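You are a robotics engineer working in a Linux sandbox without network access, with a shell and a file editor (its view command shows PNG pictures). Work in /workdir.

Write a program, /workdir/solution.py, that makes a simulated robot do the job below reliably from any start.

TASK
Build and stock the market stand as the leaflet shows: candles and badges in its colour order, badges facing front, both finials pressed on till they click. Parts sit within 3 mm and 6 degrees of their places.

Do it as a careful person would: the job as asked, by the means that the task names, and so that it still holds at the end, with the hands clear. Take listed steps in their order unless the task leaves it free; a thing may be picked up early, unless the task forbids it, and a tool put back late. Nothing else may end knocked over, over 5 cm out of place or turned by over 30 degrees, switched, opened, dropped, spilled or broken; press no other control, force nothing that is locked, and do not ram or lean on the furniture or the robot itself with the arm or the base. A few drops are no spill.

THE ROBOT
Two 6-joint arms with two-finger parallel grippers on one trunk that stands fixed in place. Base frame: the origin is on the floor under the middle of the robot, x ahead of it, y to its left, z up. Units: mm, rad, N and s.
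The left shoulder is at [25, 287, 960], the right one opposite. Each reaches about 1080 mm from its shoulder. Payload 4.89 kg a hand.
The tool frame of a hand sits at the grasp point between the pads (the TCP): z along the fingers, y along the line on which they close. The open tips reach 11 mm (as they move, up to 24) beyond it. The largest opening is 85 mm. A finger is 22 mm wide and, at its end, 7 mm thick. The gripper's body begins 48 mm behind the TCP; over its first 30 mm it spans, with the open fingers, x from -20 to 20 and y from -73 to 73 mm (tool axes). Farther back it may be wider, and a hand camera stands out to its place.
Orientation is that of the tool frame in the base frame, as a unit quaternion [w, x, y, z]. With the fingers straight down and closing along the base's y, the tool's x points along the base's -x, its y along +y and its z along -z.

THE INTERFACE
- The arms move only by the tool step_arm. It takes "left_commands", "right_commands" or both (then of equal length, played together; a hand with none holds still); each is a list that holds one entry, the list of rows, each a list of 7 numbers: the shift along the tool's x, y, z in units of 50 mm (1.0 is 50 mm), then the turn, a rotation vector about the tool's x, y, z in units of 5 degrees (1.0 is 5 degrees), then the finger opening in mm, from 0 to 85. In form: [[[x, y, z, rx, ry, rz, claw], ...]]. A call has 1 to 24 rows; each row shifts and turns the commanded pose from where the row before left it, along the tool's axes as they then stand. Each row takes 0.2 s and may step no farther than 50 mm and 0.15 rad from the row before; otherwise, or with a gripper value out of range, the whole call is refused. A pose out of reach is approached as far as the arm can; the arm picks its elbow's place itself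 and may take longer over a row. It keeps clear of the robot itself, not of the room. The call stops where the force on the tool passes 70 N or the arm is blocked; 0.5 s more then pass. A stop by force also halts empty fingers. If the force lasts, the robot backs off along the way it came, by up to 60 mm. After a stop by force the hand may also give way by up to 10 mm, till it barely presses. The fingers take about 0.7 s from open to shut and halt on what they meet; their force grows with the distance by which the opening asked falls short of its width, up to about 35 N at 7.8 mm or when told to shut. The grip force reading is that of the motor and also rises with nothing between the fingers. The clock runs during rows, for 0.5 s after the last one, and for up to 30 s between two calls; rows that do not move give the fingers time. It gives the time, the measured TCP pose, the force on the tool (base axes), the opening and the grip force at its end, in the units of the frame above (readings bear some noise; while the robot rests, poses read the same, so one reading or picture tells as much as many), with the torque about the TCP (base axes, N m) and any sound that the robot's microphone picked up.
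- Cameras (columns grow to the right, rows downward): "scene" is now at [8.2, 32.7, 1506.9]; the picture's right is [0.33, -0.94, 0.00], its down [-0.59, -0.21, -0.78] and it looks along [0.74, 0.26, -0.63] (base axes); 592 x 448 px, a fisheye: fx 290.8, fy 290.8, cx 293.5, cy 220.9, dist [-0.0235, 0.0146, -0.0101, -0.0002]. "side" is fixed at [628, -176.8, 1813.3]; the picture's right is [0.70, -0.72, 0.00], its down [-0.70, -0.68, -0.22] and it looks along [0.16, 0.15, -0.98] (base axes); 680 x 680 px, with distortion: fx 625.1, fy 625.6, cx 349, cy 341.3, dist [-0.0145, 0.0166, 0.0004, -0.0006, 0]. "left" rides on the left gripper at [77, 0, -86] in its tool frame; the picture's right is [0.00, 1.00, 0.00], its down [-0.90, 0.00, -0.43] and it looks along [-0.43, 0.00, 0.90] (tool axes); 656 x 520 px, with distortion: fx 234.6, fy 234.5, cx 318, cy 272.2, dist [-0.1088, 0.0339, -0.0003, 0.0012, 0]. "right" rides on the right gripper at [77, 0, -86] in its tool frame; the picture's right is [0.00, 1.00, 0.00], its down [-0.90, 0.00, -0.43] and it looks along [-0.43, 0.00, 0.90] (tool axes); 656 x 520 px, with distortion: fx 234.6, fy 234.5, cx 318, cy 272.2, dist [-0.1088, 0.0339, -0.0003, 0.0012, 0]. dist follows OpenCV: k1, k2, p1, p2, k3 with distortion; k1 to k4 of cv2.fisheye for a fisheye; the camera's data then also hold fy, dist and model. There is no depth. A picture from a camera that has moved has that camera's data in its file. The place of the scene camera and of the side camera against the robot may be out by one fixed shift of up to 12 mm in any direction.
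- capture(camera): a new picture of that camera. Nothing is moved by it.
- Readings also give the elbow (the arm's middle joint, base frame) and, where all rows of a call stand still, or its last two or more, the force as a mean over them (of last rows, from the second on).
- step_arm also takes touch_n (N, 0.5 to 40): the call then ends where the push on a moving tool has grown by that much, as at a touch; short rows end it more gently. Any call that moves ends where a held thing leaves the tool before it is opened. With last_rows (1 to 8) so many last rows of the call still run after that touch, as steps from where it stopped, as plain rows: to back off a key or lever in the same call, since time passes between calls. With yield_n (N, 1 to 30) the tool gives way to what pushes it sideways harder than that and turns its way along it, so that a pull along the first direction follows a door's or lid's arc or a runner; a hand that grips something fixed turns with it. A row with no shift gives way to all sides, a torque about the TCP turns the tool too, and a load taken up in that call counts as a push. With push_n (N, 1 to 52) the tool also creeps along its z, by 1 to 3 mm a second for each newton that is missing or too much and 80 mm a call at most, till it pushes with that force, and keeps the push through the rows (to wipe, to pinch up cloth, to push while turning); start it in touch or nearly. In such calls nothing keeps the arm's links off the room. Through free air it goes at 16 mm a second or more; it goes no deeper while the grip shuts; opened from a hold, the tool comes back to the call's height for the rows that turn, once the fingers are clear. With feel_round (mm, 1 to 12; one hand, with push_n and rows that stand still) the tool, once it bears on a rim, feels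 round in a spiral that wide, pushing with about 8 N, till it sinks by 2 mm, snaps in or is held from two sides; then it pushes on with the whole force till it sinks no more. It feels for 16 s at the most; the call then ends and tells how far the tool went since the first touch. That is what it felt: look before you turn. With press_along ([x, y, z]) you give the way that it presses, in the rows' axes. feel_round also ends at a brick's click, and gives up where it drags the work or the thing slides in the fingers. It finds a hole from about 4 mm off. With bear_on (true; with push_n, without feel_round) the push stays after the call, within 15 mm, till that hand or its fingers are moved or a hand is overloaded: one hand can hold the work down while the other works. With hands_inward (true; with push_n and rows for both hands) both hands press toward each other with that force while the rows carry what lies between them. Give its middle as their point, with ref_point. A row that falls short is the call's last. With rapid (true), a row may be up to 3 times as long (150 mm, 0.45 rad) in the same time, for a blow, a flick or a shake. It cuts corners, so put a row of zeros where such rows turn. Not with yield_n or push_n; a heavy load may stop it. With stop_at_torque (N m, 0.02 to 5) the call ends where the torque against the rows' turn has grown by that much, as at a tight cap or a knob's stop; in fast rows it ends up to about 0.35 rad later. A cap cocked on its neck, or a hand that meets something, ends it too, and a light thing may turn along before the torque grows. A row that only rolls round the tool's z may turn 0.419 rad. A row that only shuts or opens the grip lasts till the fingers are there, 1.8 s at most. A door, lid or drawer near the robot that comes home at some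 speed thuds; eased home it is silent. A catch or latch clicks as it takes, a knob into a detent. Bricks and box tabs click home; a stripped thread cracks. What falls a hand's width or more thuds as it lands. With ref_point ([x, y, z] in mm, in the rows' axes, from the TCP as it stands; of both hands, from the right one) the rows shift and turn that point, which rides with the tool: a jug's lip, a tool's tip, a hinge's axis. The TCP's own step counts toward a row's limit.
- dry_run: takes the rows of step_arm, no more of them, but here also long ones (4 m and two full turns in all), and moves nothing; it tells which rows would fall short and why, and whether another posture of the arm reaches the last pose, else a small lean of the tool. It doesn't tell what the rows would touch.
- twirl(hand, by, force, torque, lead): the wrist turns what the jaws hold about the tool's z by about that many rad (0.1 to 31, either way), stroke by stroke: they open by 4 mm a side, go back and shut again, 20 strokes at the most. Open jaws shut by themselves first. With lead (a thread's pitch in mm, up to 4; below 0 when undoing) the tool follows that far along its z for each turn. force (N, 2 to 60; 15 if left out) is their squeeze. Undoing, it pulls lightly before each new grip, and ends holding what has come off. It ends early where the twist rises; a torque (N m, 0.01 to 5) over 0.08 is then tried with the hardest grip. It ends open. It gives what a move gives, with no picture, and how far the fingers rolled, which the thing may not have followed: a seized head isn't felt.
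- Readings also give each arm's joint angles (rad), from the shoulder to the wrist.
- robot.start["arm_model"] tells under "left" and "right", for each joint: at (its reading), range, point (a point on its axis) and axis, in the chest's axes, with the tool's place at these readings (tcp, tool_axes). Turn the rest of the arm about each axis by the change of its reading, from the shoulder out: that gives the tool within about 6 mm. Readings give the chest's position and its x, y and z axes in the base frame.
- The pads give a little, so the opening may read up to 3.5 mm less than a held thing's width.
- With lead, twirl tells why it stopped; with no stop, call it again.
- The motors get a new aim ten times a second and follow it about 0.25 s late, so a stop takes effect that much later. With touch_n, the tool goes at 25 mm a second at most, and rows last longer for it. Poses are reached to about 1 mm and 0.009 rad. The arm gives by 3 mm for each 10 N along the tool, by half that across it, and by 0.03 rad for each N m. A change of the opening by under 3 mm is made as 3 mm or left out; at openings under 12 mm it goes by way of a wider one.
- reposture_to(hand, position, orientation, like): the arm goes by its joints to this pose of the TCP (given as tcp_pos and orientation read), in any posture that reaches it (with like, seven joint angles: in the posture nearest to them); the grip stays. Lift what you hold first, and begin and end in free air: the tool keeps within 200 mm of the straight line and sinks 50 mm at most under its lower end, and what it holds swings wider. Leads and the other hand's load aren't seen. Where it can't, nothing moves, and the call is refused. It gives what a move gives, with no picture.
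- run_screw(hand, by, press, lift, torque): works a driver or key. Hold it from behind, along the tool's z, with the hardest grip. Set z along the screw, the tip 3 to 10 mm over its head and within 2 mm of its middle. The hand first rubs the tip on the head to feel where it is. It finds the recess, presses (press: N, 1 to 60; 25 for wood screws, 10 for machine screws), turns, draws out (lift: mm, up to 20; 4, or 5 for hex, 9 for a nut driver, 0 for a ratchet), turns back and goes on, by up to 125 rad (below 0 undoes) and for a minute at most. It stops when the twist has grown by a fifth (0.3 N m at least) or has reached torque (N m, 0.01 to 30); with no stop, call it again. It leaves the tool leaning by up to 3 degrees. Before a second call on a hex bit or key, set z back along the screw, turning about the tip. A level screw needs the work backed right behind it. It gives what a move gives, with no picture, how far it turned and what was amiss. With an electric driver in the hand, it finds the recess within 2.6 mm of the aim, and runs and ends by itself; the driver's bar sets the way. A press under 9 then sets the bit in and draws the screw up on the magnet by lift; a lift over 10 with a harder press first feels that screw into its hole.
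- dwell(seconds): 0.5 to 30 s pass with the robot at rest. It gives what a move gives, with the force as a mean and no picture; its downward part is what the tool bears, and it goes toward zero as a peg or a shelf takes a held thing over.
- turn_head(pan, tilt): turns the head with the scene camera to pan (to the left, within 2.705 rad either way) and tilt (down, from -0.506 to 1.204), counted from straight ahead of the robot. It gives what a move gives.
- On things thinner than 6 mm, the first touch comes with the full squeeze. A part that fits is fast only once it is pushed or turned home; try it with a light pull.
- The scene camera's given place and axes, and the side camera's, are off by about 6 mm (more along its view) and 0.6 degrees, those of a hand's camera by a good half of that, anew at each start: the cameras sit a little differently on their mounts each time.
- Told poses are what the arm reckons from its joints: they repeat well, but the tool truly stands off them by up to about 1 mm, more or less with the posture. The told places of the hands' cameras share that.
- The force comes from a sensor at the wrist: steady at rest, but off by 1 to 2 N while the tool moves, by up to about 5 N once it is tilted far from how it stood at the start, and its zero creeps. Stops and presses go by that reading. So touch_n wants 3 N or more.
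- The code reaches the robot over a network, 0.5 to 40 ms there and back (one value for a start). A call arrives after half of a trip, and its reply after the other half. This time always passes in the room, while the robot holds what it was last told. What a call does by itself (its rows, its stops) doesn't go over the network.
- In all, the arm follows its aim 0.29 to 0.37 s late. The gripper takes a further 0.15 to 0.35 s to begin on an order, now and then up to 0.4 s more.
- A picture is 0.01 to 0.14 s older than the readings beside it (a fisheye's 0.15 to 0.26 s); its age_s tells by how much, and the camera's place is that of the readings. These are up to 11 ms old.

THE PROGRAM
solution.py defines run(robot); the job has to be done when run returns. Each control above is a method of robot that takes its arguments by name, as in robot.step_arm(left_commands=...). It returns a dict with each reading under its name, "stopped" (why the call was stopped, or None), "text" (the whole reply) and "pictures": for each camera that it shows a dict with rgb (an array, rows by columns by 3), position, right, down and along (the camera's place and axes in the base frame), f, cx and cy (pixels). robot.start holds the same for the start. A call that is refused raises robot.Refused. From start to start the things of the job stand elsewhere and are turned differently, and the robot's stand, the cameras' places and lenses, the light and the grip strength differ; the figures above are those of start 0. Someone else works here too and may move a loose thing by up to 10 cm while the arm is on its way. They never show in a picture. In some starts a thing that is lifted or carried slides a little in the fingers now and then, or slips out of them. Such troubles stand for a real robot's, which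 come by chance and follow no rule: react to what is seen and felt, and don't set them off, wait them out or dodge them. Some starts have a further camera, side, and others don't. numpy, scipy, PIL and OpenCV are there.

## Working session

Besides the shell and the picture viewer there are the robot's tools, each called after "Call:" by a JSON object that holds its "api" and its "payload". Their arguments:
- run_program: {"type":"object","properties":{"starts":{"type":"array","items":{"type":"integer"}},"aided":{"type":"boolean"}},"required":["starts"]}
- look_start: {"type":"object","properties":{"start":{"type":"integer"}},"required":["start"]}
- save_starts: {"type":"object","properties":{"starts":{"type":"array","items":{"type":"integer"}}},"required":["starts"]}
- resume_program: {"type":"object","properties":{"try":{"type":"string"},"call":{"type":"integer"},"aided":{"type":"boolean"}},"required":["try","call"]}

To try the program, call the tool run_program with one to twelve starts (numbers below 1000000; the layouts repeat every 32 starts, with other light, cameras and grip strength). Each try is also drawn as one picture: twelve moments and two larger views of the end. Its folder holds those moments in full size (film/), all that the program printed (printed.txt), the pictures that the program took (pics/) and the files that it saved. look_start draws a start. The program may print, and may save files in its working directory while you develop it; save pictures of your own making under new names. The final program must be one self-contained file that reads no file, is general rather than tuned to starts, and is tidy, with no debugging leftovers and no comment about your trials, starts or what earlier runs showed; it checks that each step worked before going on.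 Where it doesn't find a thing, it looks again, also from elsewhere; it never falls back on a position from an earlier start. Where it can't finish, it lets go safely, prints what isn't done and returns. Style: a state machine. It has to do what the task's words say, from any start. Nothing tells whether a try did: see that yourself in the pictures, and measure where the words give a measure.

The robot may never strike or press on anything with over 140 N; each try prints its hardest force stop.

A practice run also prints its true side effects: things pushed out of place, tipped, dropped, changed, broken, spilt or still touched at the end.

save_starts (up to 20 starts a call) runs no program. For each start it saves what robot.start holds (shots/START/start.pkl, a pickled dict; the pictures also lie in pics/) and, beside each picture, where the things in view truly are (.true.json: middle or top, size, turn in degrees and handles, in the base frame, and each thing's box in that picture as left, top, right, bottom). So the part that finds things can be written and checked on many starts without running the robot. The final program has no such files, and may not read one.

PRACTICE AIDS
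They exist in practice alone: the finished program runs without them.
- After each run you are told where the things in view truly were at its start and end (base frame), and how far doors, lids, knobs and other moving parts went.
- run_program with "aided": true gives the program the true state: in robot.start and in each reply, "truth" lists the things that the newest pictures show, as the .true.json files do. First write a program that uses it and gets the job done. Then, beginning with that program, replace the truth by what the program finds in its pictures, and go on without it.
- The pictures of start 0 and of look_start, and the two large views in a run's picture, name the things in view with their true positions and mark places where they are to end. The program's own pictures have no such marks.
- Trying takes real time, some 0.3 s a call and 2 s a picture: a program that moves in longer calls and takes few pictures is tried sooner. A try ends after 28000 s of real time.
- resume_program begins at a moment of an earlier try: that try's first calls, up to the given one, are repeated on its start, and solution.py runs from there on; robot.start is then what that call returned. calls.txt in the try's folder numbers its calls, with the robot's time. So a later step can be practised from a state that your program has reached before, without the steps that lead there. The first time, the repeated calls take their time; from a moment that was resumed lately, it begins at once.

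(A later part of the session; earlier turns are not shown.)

```bash
cd /workdir && cat src/a_geom.py src/b_shapes.py
```

```text
import copy
import itertools

import cv2
import numpy as np
from scipy.ndimage import distance_transform_edt, gaussian_filter1d
from scipy.spatial import cKDTree
from scipy.spatial.transform import Rotation
from scipy.stats import qmc

# ---------------------------------------------------------------------------
# Geometry helpers (mm; poses are 4 x 4 matrices)
# ---------------------------------------------------------------------------

EX, EY, EZ = np.eye(3)


def unit(v):
    v = np.asarray(v, float)
    return v / np.maximum(np.linalg.norm(v, axis=-1, keepdims=True), 1e-9)


def pose(position=(0, 0, 0), axes=None):
    T = np.eye(4)
    T[:3, 3] = position
    if axes is not None:
        T[:3, :3] = axes
    return T


def shift(x=0.0, y=0.0, z=0.0):
    return pose((x, y, z))


def spin(vector):
    """Rotation matrix of a rotation vector in rad."""
    return cv2.Rodrigues(np.asarray(vector, float))[0]


def turn(axis, degrees):
    return pose(axes=spin(np.asarray(axis, float) * np.radians(degrees)))


def rotvec(R):
    return Rotation.from_matrix(R[:3, :3]).as_rotvec()


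def inverse(T):
    return pose(-T[:3, :3].T @ T[:3, 3], T[:3, :3].T)


def carry(T, points):
    return np.asarray(points, float) @ T[:3, :3].T + T[:3, 3]


def nudged(T, twist):
    """T shifted and turned by a small twist given in its own axes."""
    return T @ pose(twist[:3], spin(twist[3:]))


def twist_between(A, B):
    D = inverse(A) @ B
    return np.r_[D[:3, 3], rotvec(D)]


def distance(A, B):
    return float(np.linalg.norm(A[:3, 3] - B[:3, 3]))


def angle(A, B):
    return float(np.degrees(np.linalg.norm(rotvec(A[:3, :3].T @ B[:3, :3]))))


def yaw_of(T):
    return float(np.degrees(np.arctan2(T[1, 0], T[0, 0])))


def lean_of(T):
    return float(np.degrees(np.arccos(np.clip(T[2, 2], -1, 1))))


def at_height(T, z):
    return pose((T[0, 3], T[1, 3], z), T[:3, :3])


# ---------------------------------------------------------------------------
# Shapes
# ---------------------------------------------------------------------------

OUTLINE, BEND, RIM, PAINT = range(4)      # kinds of edge; a bend is too blunt to show except in outline
CORNERS = np.array(list(itertools.product((-1, 1), repeat=3)))


class Shape:
    """Edges for the camera to match, boxes that hide or block, and marks of colour."""

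    def __init__(self, is_plain=lambda points: slice(None)):
        self.rows = []          # point, tangent, two faces' normals, ways and widths, kind
        self.boxes = []         # middle and half size of boxes that enclose it
        self.cores = []         # the same of boxes that it encloses
        self.rounds = []        # radius and height at both ends of turned sections
        self.marks = []         # point, colour, and weight (below 0: not of that colour)
        self.body = None        # points spread through where it shows its own colour
        self.is_plain = is_plain

    def box(self, low, high, core=1.0):
        low, high = np.array(low, float), np.array(high, float)
        self.boxes.append(np.r_[(low + high) / 2, np.abs(high - low) / 2])
        self.cores.append(self.boxes[-1] * (1, 1, 1, core, core, 1))
        return self

    def sample(self, point, tangent, face_a, face_b, kind):
        self.rows.append(np.r_[point, tangent, face_a[0], face_a[1], face_a[2],
                               face_b[0], face_b[1], face_b[2], kind])

    def edge(self, a, b, face_a, face_b, kind=OUTLINE, step=4.0):
        """A straight edge; a face is its normal, its way from the edge and its width."""
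        a, b = np.array(a, float), np.array(b, float)
        length = np.linalg.norm(b - a)
        margin = min(1.5, length * 0.3) / length
        for s in np.linspace(margin, 1 - margin, max(2, int(length / step))):
            self.sample(a + s * (b - a), unit(b - a), face_a, face_b, kind)
        return self

    def prism(self, outline, low, high, axes=np.eye(3), kind=OUTLINE, step=4.0):
        """An anticlockwise outline drawn out along the third of the axes; a hole runs clockwise."""
        u, v, w = np.asarray(axes, float)
        corners = [x * u + y * v for x, y in outline]
        for before, a, b in zip(np.roll(corners, 1, 0), corners, np.roll(corners, -1, 0)):
            along, earlier = unit(b - a), unit(a - before)
            out, length = np.cross(along, w), np.linalg.norm(b - a)
            for level, up in ((high, w), (low, -w)):
                self.edge(a + level * w, b + level * w, (up, -out, 10), (out, -up, high - low), kind, step)
            if kind == OUTLINE and np.cross(earlier, along) @ w > 0:
                self.edge(a + low * w, a + high * w, (out, along, length),
                          (np.cross(earlier, w), -earlier, np.linalg.norm(a - before)), kind, min(step, 2.0))
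        return self

    def block(self, length, width, height, step=4.0):
        x, y = length / 2, width / 2
        self.prism([(-x, -y), (x, -y), (x, y), (-x, y)], 0, height, step=step)
        return self.box((-x, -y, 0), (x, y, height))

    def slot(self, x, y, length, width, low, high):
        a, b = length / 2, width / 2
        return self.prism([(x - a, y - b), (x - a, y + b), (x + a, y + b), (x + a, y - b)],
                          low, high, kind=RIM, step=3.0)

    def bore(self, x, y, radius, low, high):
        for out in compass(int(8 + 1.5 * radius)):
            for level, up in ((high, EZ), (low, -EZ)):
                self.sample(radius * out + (x, y, level), np.cross(EZ, out),
                            (up, out, 5), (-out, -up, high - low), RIM)
        return self

    def turned(self, radius, low, high, ends=(-1, 1)):
        self.rounds.append(((radius, low), (radius, high)))
        for out in compass(int(10 + 2 * radius)):
            for end in ends:
                self.sample(radius * out + (0, 0, high if end > 0 else low), np.cross(EZ, out),
                            (end * EZ, -out, 2 * radius), (out, -end * EZ, high - low), OUTLINE)
        return self.box((-radius, -radius, low), (radius, radius, high), core=0.68)

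    def lathe(self, profile):
        """A turned surface, from the radii and heights of its profile; its first and last stretch only lead to it."""
        self.rounds += zip(profile[1:-2], profile[2:-1])
        for out in compass(30):
            points, along = [radius * out + z * EZ for radius, z in profile], np.cross(EZ, out)
            for corner, *ends in zip(points[1:], points, points[2:]):
                faces = [(sign * np.cross(along, unit(end - corner)), unit(end - corner), np.linalg.norm(end - corner))
                         for sign, end in zip((-1, 1), ends)]
                self.sample(corner, along, *faces, BEND)
        return self

    def mark(self, xs, ys, z, colour, weight, T=np.eye(4)):
        """A grid of marks that share the weight."""
        points = [(x, y, z) for x in xs for y in ys]
        self.marks += [(carry(T, p), colour, weight / len(points)) for p in points]
        return self

    def mark_top(self, length, width, z, colour, ring=0.5):
        """Marks just inside a top face, and just outside it, where its colour ends."""
        x, y = length / 2, width / 2
        xs, ys = np.linspace(5 - x, x - 5, 11), np.linspace(4 - y, y - 4, 2 + int(width / 45))
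        self.mark(xs, ys, z, colour, 1.0)
        return self.mark(xs, (-y - 8, y + 8), z, colour, -ring).mark((-x - 8, x + 8), ys, z, colour, -ring / 2)

    def done(self):
        self.rows, self.boxes, self.cores = np.array(self.rows), np.array(self.boxes), np.array(self.cores)
        self.corners = (self.boxes[:, None, :3] + CORNERS * self.boxes[:, None, 3:]).reshape(-1, 3)
        self.middle = (self.corners.min(0) + self.corners.max(0)) / 2
        volumes, spots = self.cores[:, 3:].prod(1) + 1e-9, qmc.Halton(4, scramble=False).random(200)
        cores = self.cores[np.searchsorted(np.cumsum(volumes) / volumes.sum(), spots[:, 0])]
        body = cores[:, :3] + (1.8 * spots[:, 1:] - 0.9) * cores[:, 3:]
        self.body = body[self.is_plain(body)][:96]
        return self

    def edges_from(self, eye):
        """The edge samples, with the flanks of turned sections as seen from eye."""
        flanks = Shape()
        reach, towards = np.hypot(*eye[:2]), np.arctan2(eye[1], eye[0])
        front = np.array([np.cos(towards), np.sin(towards), 0])
        for (r0, z0), (r1, z1) in self.rounds:
            grazing = (r0 + (r1 - r0) * (eye[2] - z0) / (z1 - z0)) / max(reach, 1e-6)
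            for sign in (-1, 1) if abs(grazing) < 0.85 else ():
                out = spin(sign * np.arccos(grazing) * EZ) @ front
                sight = unit(eye - r0 * out - z0 * EZ)
                flanks.edge(r0 * out + z0 * EZ, r1 * out + z1 * EZ,
                            (sight, -out, r0 + r1), (-sight, -out, r0 + r1), step=2.5)
        return np.vstack([self.rows, *flanks.rows])


def compass(count):
    return [np.array([np.cos(a), np.sin(a), 0]) for a in np.linspace(0, 2 * np.pi, count, endpoint=False)]


def finger_reach(opening):
    """How far the finger tips stand beyond the TCP."""
    return float(np.sqrt(57.5 ** 2 - (opening / 2 - 5.7) ** 2) - 33.0)


def finger_boxes(opening):
    """Middle and half size, in the tool's axes, of boxes that enclose the fingers."""
    inner, tip = opening / 2, finger_reach(opening)
    shape = Shape()
    for side in (-1, 1):
        shape.box((-11, side * inner, tip - 38), (11, side * (inner + 7.5), tip))
        shape.box((-13.5, side * (inner + 5), tip - 42), (13.5, side * (inner + 14), tip - 5))
        shape.box((-20, side * inner * 0.6, -52), (20, side * (inner + 28), tip - 37))
        shape.box((-14, side * inner, -52), (14, side * min(inner + 44, 73), tip - 52))
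    return np.array(shape.boxes)


PALM = np.array(Shape().box((-20, -73, -80), (20, 73, -48)).boxes)
HAND_BODY = np.array(Shape().box((-20, -73, -80), (20, 73, -48)).box((-42, -48, -290), (42, 48, -78))
                     .box((20, -32, -130), (102, 32, -70)).boxes)


# ---------------------------------------------------------------------------
# The kit. A part's origin is the middle of its foot; the fingers close along its y.
# ---------------------------------------------------------------------------

TABLE_Z = 740.0
TABLE = (shift(z=TABLE_Z), np.array([[1000, 0, -50, 480, 900, 50]], float))
RACK_Z = 756.0
TRAY_TOP = 16.0
ROW = np.array([-1.5, -0.5, 0.5, 1.5])
SHEET = turn(EX, 60.0)          # the leaflet's face from the middle of its foot: x right, y up the page


def base_shape():
    shape = Shape().block(300, 140, 20).mark_top(300, 140, 20, "wood")
    for x in (-1, 1):
        shape.slot(125 * x, 0, 9.9, 101, 8, 20)
        shape.edge((110 * x, -62, 20.3), (110 * x, -69, 20.3), (EZ, -x * EX, 7), (EZ, x * EX, 10), PAINT, 2)
    shape.edge((-110, -62, 20.3), (110, -62, 20.3), (EZ, -EY, 7), (EZ, EY, 10), PAINT)
    shape.mark((-125, 125), np.linspace(-40, 40, 5), 20, "dark", 0.5)
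    return shape.mark(np.linspace(-100, 100, 9), (-65,), 20, "red", 0.4)


def side_shape():
    outline = [(-50, 0), (50, 0), (50, 12), (60, 12), (60, 84), (43, 84), (43, 100), (17, 100), (17, 84),
               (0, 84), (0, 48), (-17, 48), (-17, 64), (-43, 64), (-43, 48), (-60, 48), (-60, 12), (-50, 12)]
    shape = Shape().prism(outline, -4.5, 4.5, (EX, EZ, -EY), step=3)
    for x0, x1, z0, z1 in ((-50, 50, 0, 12), (-60, 60, 12, 48), (0, 60, 48, 84),
                           (-43, -17, 48, 64), (17, 43, 84, 100)):
        shape.box((x0, -4.5, z0), (x1, 4.5, z1))
    return shape


def shelf_shape(colour):
    shape = Shape().block(280, 54, 12).mark_top(280, 54, 12, colour)
    for x in (-1, 1):
        shape.slot(125 * x, 0, 10, 27, 0, 12)
        if colour == "teal":
            shape.bore(100 * x, 0, 3.85, 0, 12)
    for i in ROW:
        if colour == "teal":
            shape.slot(44 * i, 0, 37, 2.8, 3, 12)
        else:
            shape.bore(54 * i, 0, 11.7, 0, 12)
    return shape


def sign_shape():
    shape = Shape().block(224, 16, 36).bore(-100, 0, 4.35, 0, 36).bore(100, 0, 4.35, 0, 36)
    return shape.mark_top(224, 16, 36, "white", ring=0.7).mark((-100, 100), (0,), 36, "dark", 0.2)


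def badge_shape():
    """A coloured card with a white button on its front."""
    shape = Shape(lambda points: np.hypot(points[:, 0], points[:, 2] - 28.5) > 15.5)
    return shape.block(36, 2, 56, step=3).box((-9, -5, 19.5), (9, -1, 37.5))


def candle_shape():
    shape = Shape().turned(11, 0, 78.5, (-1,)).lathe([(11, 0), (11, 78.5), (2, 85), (0, 85)])
    return shape.box((-6, -6, 78.5), (6, 6, 85), core=0.2)


def finial_shape():
    shape = Shape().lathe([(0, 0), (7.5, 0), (10, 3), (10, 13), (4, 19.5), (0, 19.5)])
    shape.box((-10, -10, 3), (10, 10, 13), core=0.68).box((-7, -7, 0), (7, 7, 19.5), core=0.3)
    return shape.mark((-4, 4), (-4, 4), 12, "red", 1.0).mark((-16, 16), (-16, 16), 8, "red", -1.0)


def tray_shape():
    shape = Shape().block(240, 290, TRAY_TOP, step=6).mark_top(240, 290, TRAY_TOP, "wood")
    for i in ROW:
        shape.slot(58 * i, -120, 37, 2.8, 4, TRAY_TOP).bore(58 * i, -55, 11.7, 4, TRAY_TOP)
    for side_x, post_x in ((35, -90), (90, -30)):
        shape.slot(side_x, 70, 9.9, 101, 4, TRAY_TOP).bore(post_x, 115, 4.2, 5, TRAY_TOP)
    return shape.mark((35, 90), (30, 70, 110), 50, "brown", 0.4)


def leaflet_shape():
    shape = Shape().prism([(-215, 0), (215, 0), (215, 300), (-215, 300)], -2, 0, SHEET[:3, :3].T, step=8)
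    for up in range(0, 300, 30):
        low, high = carry(SHEET, (-215, up, 0)), carry(SHEET, (215, up + 30, 0))
        shape.box(low, (215, 200, high[2]), core=0.0)
    across = np.linspace(45, 150, 6)
    shape.mark(across, (24, 38), 0, "reddish", 1.0, SHEET).mark(across, (52, 70), 0, "greenish", 0.7, SHEET)
    shape.mark((-195, -175, -35, -15, 10, 195), (20, 60), 0, "white", 0.5, SHEET)
    return shape.mark((-125, -105, -85), (32, 52), 0, "white", -0.3, SHEET)


SHAPES = {name: shape.done() for name, shape in {
    "base": base_shape(),
    "tray": tray_shape(),
    "leaflet": leaflet_shape(),
    "side": side_shape(),
    "candle shelf": shelf_shape("pink"),
    "badge shelf": shelf_shape("teal"),
    "sign": sign_shape(),
    "badge": badge_shape(),
    "candle": candle_shape(),
    "post": Shape().turned(3.5, 0, 11, (-1,)).turned(7, 11, 81).turned(4, 81, 118, (1,)).turned(2.6, 118, 127, (1,)),
    "finial": finial_shape(),
}.items()}


# How far a pose may be off: mm along and degrees about the thing's own axes.
SETTLED = (2.5, 2.5, 0, 0, 0, 1.2)
ON_TABLE = (8, 8, 0, 0, 0, 4)
LEANING = (8, 8, 0.3, 0.3, 0.05, 4)
ON_RACK = (8, 8, 6, 1, 6, 3)
UPRIGHT = (3, 3, 0.2, 0.05, 0.05, 0.05)
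LOOSE = (2, 2, 1.5, 1, 1.5, 1)
ANYHOW = (3, 3, 3, 4, 4, 4)
IN_SEAT = (0.4, 0.4, 0.3, 0.4, 0.3, 0.2)
WOBBLY = (0.4, 0.4, 0.4, 2.5, 0.7, 0.8)


class Thing:
    """Something in the room.

    Its pose counts from its parent, from the tool that holds it, or from the base frame. What sits
    in a seat or in the fingers has a home there, from which it strays only by its play.
    """

    def __init__(self, kind, colour, T, play=SETTLED):
        self.kind, self.colour, self.shape = kind, colour, SHAPES[kind]
        self.lay(T, play)

    def __str__(self):
        return f"{self.colour} {self.kind}"

    def world(self, view=None):
        if self.holder:
            return (view.tool if view and view.hand is self.holder else self.holder.tool) @ self.pose
        return self.parent.world() @ self.pose if self.parent else self.pose

    def solid(self, view=None):
        return self.world(view), self.shape.boxes

    def middle(self):
        return carry(self.world(), self.shape.middle)

    def lineage(self):
        return [self] + (self.parent.lineage() if self.parent else [])

    def lay(self, T, play=ANYHOW):
        """Let it lie by itself at the pose T."""
        self.pose, self.play, self.pivot = T, play, self.shape.middle
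        self.parent = self.holder = self.home = None

    def seat(self, T, parent):
        """Let it sit at the pose T, and go with the parent from now on."""
        self.lay(inverse(parent.world()) @ T, WOBBLY if self.kind == "badge" else IN_SEAT)
        self.parent, self.home, self.pivot = parent, self.pose, np.zeros(3)
```

```bash
cd /workdir && cat src/c_fit.py
```

```text
# ---------------------------------------------------------------------------
# Pictures, and fitting shapes to their edges
# ---------------------------------------------------------------------------

EDGE_NOISE = 0.8                # pixels; generous, as neighbouring samples err together
MOUNT_SPREAD = (4.0, 0.45)      # mm and degrees by which a camera may sit off its told place
POSE_SPREAD = (0.5, 0.1)        # the same for the pose that a picture was taken from

TABLE_COLOUR = np.array([163.0, 168.0, 161.0])      # what the table top is balanced to

# Colour: hue range in degrees, saturation range, brightness range.
COLOURS = {
    "wood": ((20, 70), (0.09, 0.62), (90, 999)),
    "cream": ((-180, 180), (0.0, 0.45), (110, 999)),
    "white": ((-180, 180), (0.0, 0.135), (196, 999)),
    "grey": ((-180, 180), (0.0, 0.11), (50, 215)),
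    "dark": ((-180, 180), (0.0, 1.0), (0, 150)),
    "reddish": ((-45, 12), (0.22, 1.0), (60, 999)),
    "greenish": ((90, 200), (0.14, 1.0), (30, 999)),
    "brown": ((5, 34), (0.25, 0.9), (18, 190)),
    "amber": ((16, 40), (0.45, 1.0), (70, 999)),
    "bright amber": ((14, 40), (0.45, 1.0), (135, 999)),
    "teal": ((162, 198), (0.33, 1.0), (35, 999)),
    "pink": ((-72, -10), (0.06, 0.7), (70, 999)),
    "red": ((-14, 11), (0.45, 1.0), (45, 999)),
    "orange": ((14, 40), (0.55, 1.0), (60, 999)),
    "yellow": ((40, 64), (0.5, 1.0), (70, 999)),
    "green": ((95, 156), (0.3, 1.0), (25, 999)),
    "blue": ((204, 240), (0.4, 1.0), (30, 999)),
    "purple": ((250, 296), (0.3, 1.0), (30, 999)),
}


def hsv_of(rgb):
    hsv = cv2.cvtColor(np.asarray(rgb, np.float32).reshape(-1, 1, 3), cv2.COLOR_RGB2HSV)
    return [channel.reshape(rgb.shape[:-1]) for channel in hsv[:, 0].T]


def is_colour(rgb, name):
    hue, sat, val = hsv_of(rgb)
    (h0, h1), (s0, s1), (v0, v1) = COLOURS[name]
    return ((hue - h0) % 360 <= h1 - h0) & (sat >= s0) & (sat <= s1) & (val >= v0) & (val <= v1)


def likeness(rgb, name):
    """From 0 to 1: how near colours are to the named one's hue, and how strong."""
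    hue, sat, _ = hsv_of(rgb)
    off = (hue - np.mean(COLOURS[name][0]) + 180) % 360 - 180
    return np.exp(-(off / 24) ** 2) * np.clip((sat - 0.05) / 0.3, 0, 1)


def level_grid(xs, ys, cell, z):
    x, y = np.meshgrid(np.arange(*xs, cell), np.arange(*ys, cell), indexing="ij")
    return np.stack([x, y, np.full_like(x, z)], -1)


def camera_pose(picture):
    u, _, vt = np.linalg.svd(np.array([picture["right"], picture["down"], picture["along"]], float).T)
    return pose(picture["position"], u @ vt)


class View:
    """A hand camera's picture with the pose that it was taken from."""

    def __init__(self, hand, picture, opening):
        self.hand, self.opening = hand, opening
        self.rgb = np.asarray(picture["rgb"], np.float32)
        self.told_tool = camera_pose(picture) @ inverse(hand.told_mount)
        self.focal = np.array([picture["f"], picture.get("fy", picture["f"])], float)
        self.centre = np.array([picture["cx"], picture["cy"]], float)
        self.dist = np.r_[picture.get("dist", []), np.zeros(5)][:5]
        self.wobble = np.zeros(6)
        self.balance()

    def balance(self):
        """Even out exposure and colour cast by the grey of the table top."""
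        points = level_grid((620, 1060), (-520, 560), 10.0, TABLE_Z).reshape(-1, 3)
        seen = self.colours(self.pixels(points[self.shows(points)]))
        grey = seen[(seen.min(1) > 0.78 * seen.max(1)) & (seen[:, 1] > seen[:, 0] - 8) & (seen[:, 1] < 225)]
        if len(grey) > 300:
            self.hand.gain = (TABLE_COLOUR / np.median(grey, 0)).astype(np.float32)
        self.rgb = self.rgb * self.hand.gain

    @property
    def eye(self):
        return nudged(self.told_tool @ self.hand.mount, self.wobble)

    @property
    def tool(self):
        return self.eye @ inverse(self.hand.mount)

    def lens(self, local):
        """Pixels of points given in the camera's axes."""
        k1, k2, p1, p2, k3 = self.dist
        depth = np.maximum(local[..., 2], 1.0)
        x, y = local[..., 0] / depth, local[..., 1] / depth
        r2 = np.minimum(x * x + y * y, 3.5)
        radial = 1 + r2 * (k1 + r2 * (k2 + r2 * k3))
        bent = np.stack([x * radial + 2 * p1 * x * y + p2 * (r2 + 2 * x * x),
                         y * radial + p1 * (r2 + 2 * y * y) + 2 * p2 * x * y], -1)
        return np.clip(bent, -9, 9) * self.focal + self.centre

    def pixels(self, points):
        return self.lens(carry(inverse(self.eye), points))

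    def inside(self, uv, margin=6):
        height, width = self.rgb.shape[:2]
        return ((uv[..., 0] > margin) & (uv[..., 0] < width - 1 - margin)
                & (uv[..., 1] > margin) & (uv[..., 1] < height - 1 - margin))

    def shows(self, points):
        """Which points are in the picture and not behind the gripper."""
        gripper = np.vstack([finger_boxes(self.opening), PALM])
        shown = self.inside(self.pixels(points))
        shown[shown] = ~hidden(self.eye[:3, 3], points[shown], [(self.tool, gripper)], 1.0, 2.0)
        return shown

    def moved_to(self, tool):
        """A stand-in for the view that the camera would have with the tool there."""
        view = copy.copy(self)
        view.told_tool, view.wobble = tool, np.zeros(6)
        return view

    def coverage(self, thing):
        """How much of a thing is in sight, and how large."""
        points = carry(thing.world(), thing.shape.rows[::3, :3])
        return (self.shows(points) / np.linalg.norm(points - self.eye[:3, 3], axis=1) ** 0.5).sum()

    def colours(self, uv):
        flat = uv.reshape(-1, 2).astype(np.float32)
        padded = np.zeros((-(-max(len(flat), 1) // 512) * 512, 2), np.float32)
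        padded[:len(flat)] = flat
        out = cv2.remap(self.rgb, padded.reshape(-1, 512, 2), None, cv2.INTER_LINEAR,
                        borderMode=cv2.BORDER_REPLICATE)
        return out.reshape(-1, 3)[:len(flat)].reshape(*uv.shape[:-1], 3)


def hidden(eye, points, solids, grow, slack):
    """Which points are hidden from eye by the solids, each a pose with its boxes."""
    blocked = np.zeros(len(points), bool)
    for T, boxes in solids:
        back = inverse(T)
        start = carry(back, eye)
        ray = carry(back, points) - start
        length = np.linalg.norm(ray, axis=1)
        ray = np.where(np.abs(ray) < 1e-6, 1e-6, ray)[:, None]
        half = np.maximum(boxes[:, 3:] + grow, 0.05)
        a, b = (boxes[:, :3] - half - start) / ray, (boxes[:, :3] + half - start) / ray
        enter, leave = np.minimum(a, b).max(2), np.maximum(a, b).min(2)
        blocked |= ((enter < leave) & (leave > 0) & (enter < (1 - slack / length)[:, None])).any(1)
    return blocked


def screens(view, thing, others):
    """The solids that may hide a thing: the other things, and the other hand if that holds it."""
    hand = thing.holder
    return ([other.solid(view) for other in others if other is not thing]
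            + (hand.solids(hand.tool, hand.opening) if hand and hand is not view.hand else []))


def visible_edges(view, thing, others):
    """A thing's edge samples that the view shows: rows, pixels, outward normals, creases and trust."""
    T, eye = thing.world(view), view.eye[:3, 3]
    local_eye = carry(inverse(T), eye)
    rows = thing.shape.edges_from(local_eye)
    sight = unit(local_eye - rows[:, :3])
    shows_a, shows_b = (sight * rows[:, 6:9]).sum(1) > 0.03, (sight * rows[:, 13:16]).sum(1) > 0.03
    keep = np.choose(rows[:, 20].astype(int), [shows_a | shows_b, shows_a ^ shows_b, shows_a, shows_a])
    keep &= view.shows(carry(T, rows[:, :3]))
    rows, shows_a, shows_b = rows[keep], shows_a[keep], shows_b[keep]
    world = carry(T, rows[:, :3])
    uv = view.pixels(world)
    along = view.pixels(carry(T, rows[:, :3] + rows[:, 3:6])) - uv
    normal = unit(along[:, ::-1] * (1, -1))
    width_a, width_b = [((view.pixels(carry(T, rows[:, :3] + rows[:, i:i + 3] * rows[:, i + 3:i + 4])) - uv)
                         * normal).sum(1) for i in (9, 16)]
    normal *= -np.sign(np.where(shows_a, width_a, width_b))[:, None]
    narrow = (shows_a & (np.abs(width_a) < 2.2)) | (shows_b & (np.abs(width_b) < 2.2) & (rows[:, 20] == OUTLINE))
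    narrow &= rows[:, 20] != BEND
    crease = shows_a & shows_b & (rows[:, 20] == OUTLINE)
    keep = (np.linalg.norm(along, axis=1) > 0.25) & ~(narrow & crease)
    keep &= ~hidden(eye, world, [(T, thing.shape.cores)], -0.4, 1.2)
    keep &= ~hidden(eye, world, screens(view, thing, others), 0.3, 3.0)
    trust = np.where(narrow, 0.4, 1.0) * np.where(crease, 0.6, 1.0)
    return rows[keep], uv[keep], normal[keep], crease[keep], trust[keep]


class Match:
    """For each of a thing's edge samples in a view, the edges within reach pixels that could be it."""

    def __init__(self, view, thing, others, reach):
        self.view, self.thing = view, thing
        rows, uv, self.normal, self.crease, trust = visible_edges(view, thing, others)
        self.points, kind = rows[:, :3], rows[:, 20]
        if len(rows) == 0:
            return
        across = np.arange(-reach - 3, reach + 3.1, 0.5)
        tangent = self.normal[:, ::-1] * (1, -1)
        grid = (uv[:, None, None] + across[None, :, None, None] * self.normal[:, None, None]
                + np.array([-1.5, -0.5, 0.5, 1.5])[None, None, :, None] * tangent[:, None, None])
        profile = view.colours(grid).mean(2)
        slope = 2 * gaussian_filter1d(profile, 1.3, axis=1, order=1, mode="nearest")
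        strength = np.linalg.norm(slope, axis=2)
        own = is_colour(profile, thing.colour)
        if (kind == PAINT).any():
            own = np.where((kind == PAINT)[:, None], is_colour(profile, "red"), own | is_colour(profile, "red"))
        here, before, after = strength[:, 6:-6], strength[:, 5:-7], strength[:, 7:-5]
        good = (here > before) & (here >= after) & (here > 4.0)
        good &= (kind != RIM)[:, None] | (slope[:, 6:-6].sum(2) < 0)
        # Light thrown up from below tints a held part and a candle's flank, so their colour counts for less.
        tinted = thing.holder or (thing.kind == "candle" and not thing.parent)
        score = good * here * np.where(own[:, 3:-9] | own[:, 1:-11], 1.0, 0.25 if tinted else 0.0)
        score = np.where(score > 0.3 * score.max(1, keepdims=True), score, 0.0)
        offset = across[6:-6] + 0.25 * (before - after) / np.minimum(before + after - 2 * here, -1e-6)
        best = np.argsort(-score, 1)[:, :3]
        score = np.take_along_axis(score, best, 1)
        self.found = ((uv * self.normal).sum(1)[:, None]
                      + np.where(score > 0, np.take_along_axis(offset, best, 1), 1e3))
        self.trust = trust[:, None] * np.minimum(score / 15.0, 1.0)

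    def errors(self):
        """Pixels from each sample to its nearest candidate, their weights, and the samples in the camera's axes."""
        local = carry(inverse(self.view.eye) @ self.thing.world(self.view), self.points)
        errors = self.found - (self.view.lens(local) * self.normal).sum(1)[:, None]
        nearest = np.abs(errors).argmin(1)[:, None]
        return np.take_along_axis(errors, nearest, 1)[:, 0], np.take_along_axis(self.trust, nearest, 1)[:, 0], local


def matches_of(views, things, others, reach):
    found = [Match(view, thing, others, reach) for view in views for thing in things]
    return [match for match in found if len(match.points)]


def outline_errors(views, things, others):
    """Pixels from each of the things' outline samples in sight to an edge of the pictures."""
    return np.abs([error for m in matches_of(views, things, others, 2) for error in m.errors()[0][~m.crease]])


def agreement(views, things, others):
    errors = outline_errors(views, things, others)
    return (errors < 1.2).sum() / max(len(errors), 10)


def merit(views, things, others):
    return np.maximum(1 - (outline_errors(views, things, others) / 1.3) ** 2, -0.5).sum()


def presence(views, thing, others, unseen=0.0):
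    """The share of a thing's body that has its colour, as far as the views show it other than edge-on."""
    coloured = in_sight = 0.0
    for view in views:
        points = carry(thing.world(view), thing.shape.body)
        uv = view.pixels(points)
        if np.linalg.eigvalsh(np.cov(uv.T))[0] > 1.5:
            seen = view.shows(points) & ~hidden(view.eye[:3, 3], points, screens(view, thing, others), 0.0, 1.0)
            in_sight += seen.mean()
            coloured += (seen & is_colour(view.colours(uv), thing.colour)).mean()
    return coloured / in_sight if in_sight > 0.1 else unseen


def is_missing(views, thing, others):
    return presence(views, thing, others, unseen=1.0) < 0.3


def fit(views, free, others, reaches=(6, 3, 2), calibrate=False):
    """Move things until their edges lie on those of the pictures.

    free maps each thing to the spread that its pose may have: mm along and degrees about its
    own axes. With calibrate the cameras' mounts move too.
    """
    hands = list(dict.fromkeys(view.hand for view in views)) if calibrate else []
    owners = {**free, **dict.fromkeys(views, POSE_SPREAD), **dict.fromkeys(hands, MOUNT_SPREAD)}
    column = {owner: slice(6 * i, 6 * i + 6) for i, owner in enumerate(owners)}
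    spread = np.array([np.repeat(values, 6 // len(values)) for values in owners.values()], float)
    stiffness = 1 / np.maximum(np.c_[spread[:, :3], np.radians(spread[:, 3:])].ravel(), 1e-6) ** 2
    start = {thing: (thing.pose if thing.home is None else thing.home) @ pose(thing.pivot) for thing in free}

    for reach in reaches:
        matches = matches_of(views, free, others, reach)
        for cutoff in np.geomspace(reach + 1.0, max(1.2, reach / 3), 4):
            drift = np.concatenate([twist_between(start[t], t.pose @ pose(t.pivot)) for t in free]
                                   + [v.wobble for v in views] + [twist_between(h.told_mount, h.mount) for h in hands])
            H, g = np.diag(stiffness), -stiffness * drift
            for match in matches:
                view = match.view
                error, weight, local = match.errors()
                weight = weight * np.maximum(1 - (error / cutoff) ** 2, 0) ** 2 / EDGE_NOISE ** 2
                uv = view.lens(local)
                slope = np.stack([((view.lens(local + 0.05 * e) - uv) * match.normal).sum(1) / 0.05
                                  for e in np.eye(3)], 1)
                blocks = {}
                for thing in match.thing.lineage():
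                    if thing in free:
                        frame = inverse(view.eye) @ thing.world(view) @ pose(thing.pivot)
                        own = slope @ frame[:3, :3]
                        blocks[thing] = np.c_[own, np.cross(carry(inverse(frame), local), own)]
                if match.thing.holder is not view.hand:
                    for owner in (view, view.hand) if calibrate else (view,):
                        blocks[owner] = -np.c_[slope, np.cross(local, slope)]
                J, used = np.hstack(list(blocks.values())), np.r_[tuple(column[owner] for owner in blocks)]
                H[np.ix_(used, used)] += J.T @ (J * weight[:, None])
                g[used] += J.T @ (weight * np.clip(error, -50, 50))
            step = np.linalg.solve(H, g)
            for thing in free:
                thing.pose = nudged(thing.pose @ pose(thing.pivot), step[column[thing]]) @ pose(-thing.pivot)
            for view in views:
                view.wobble = view.wobble + step[column[view]]
            for hand in hands:
                hand.mount = nudged(hand.mount, step[column[hand]])


def refit(views, lead, starts, spread, others, reaches):
    """Fit a thing, with what it carries, from other starting poses; it takes the best if that is clearly better."""
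    group = [thing for thing in others if lead in thing.lineage()]
    free = {**{thing: thing.play for thing in group}, lead: spread}

    def state():
        return [thing.pose for thing in group], [view.wobble for view in views], lead.home

    def restore(poses, wobbles, home):
        lead.home = home
        for thing, T in zip(group, poses):
            thing.pose = T
        for view, wobble in zip(views, wobbles):
            view.wobble = wobble

    first = best = state()
    most = merit(views, group, others)
    most += 4 + 0.1 * abs(most)
    for start in starts:
        restore(first[0], [np.zeros(6)] * len(views), None)
        lead.pose = start
        fit(views, free, others, reaches)
        lead.home = None if first[2] is None else lead.pose
        score = merit(views, group, others)
        if score > most:
            best, most = state(), score
    restore(*best)
    return best is not first
```

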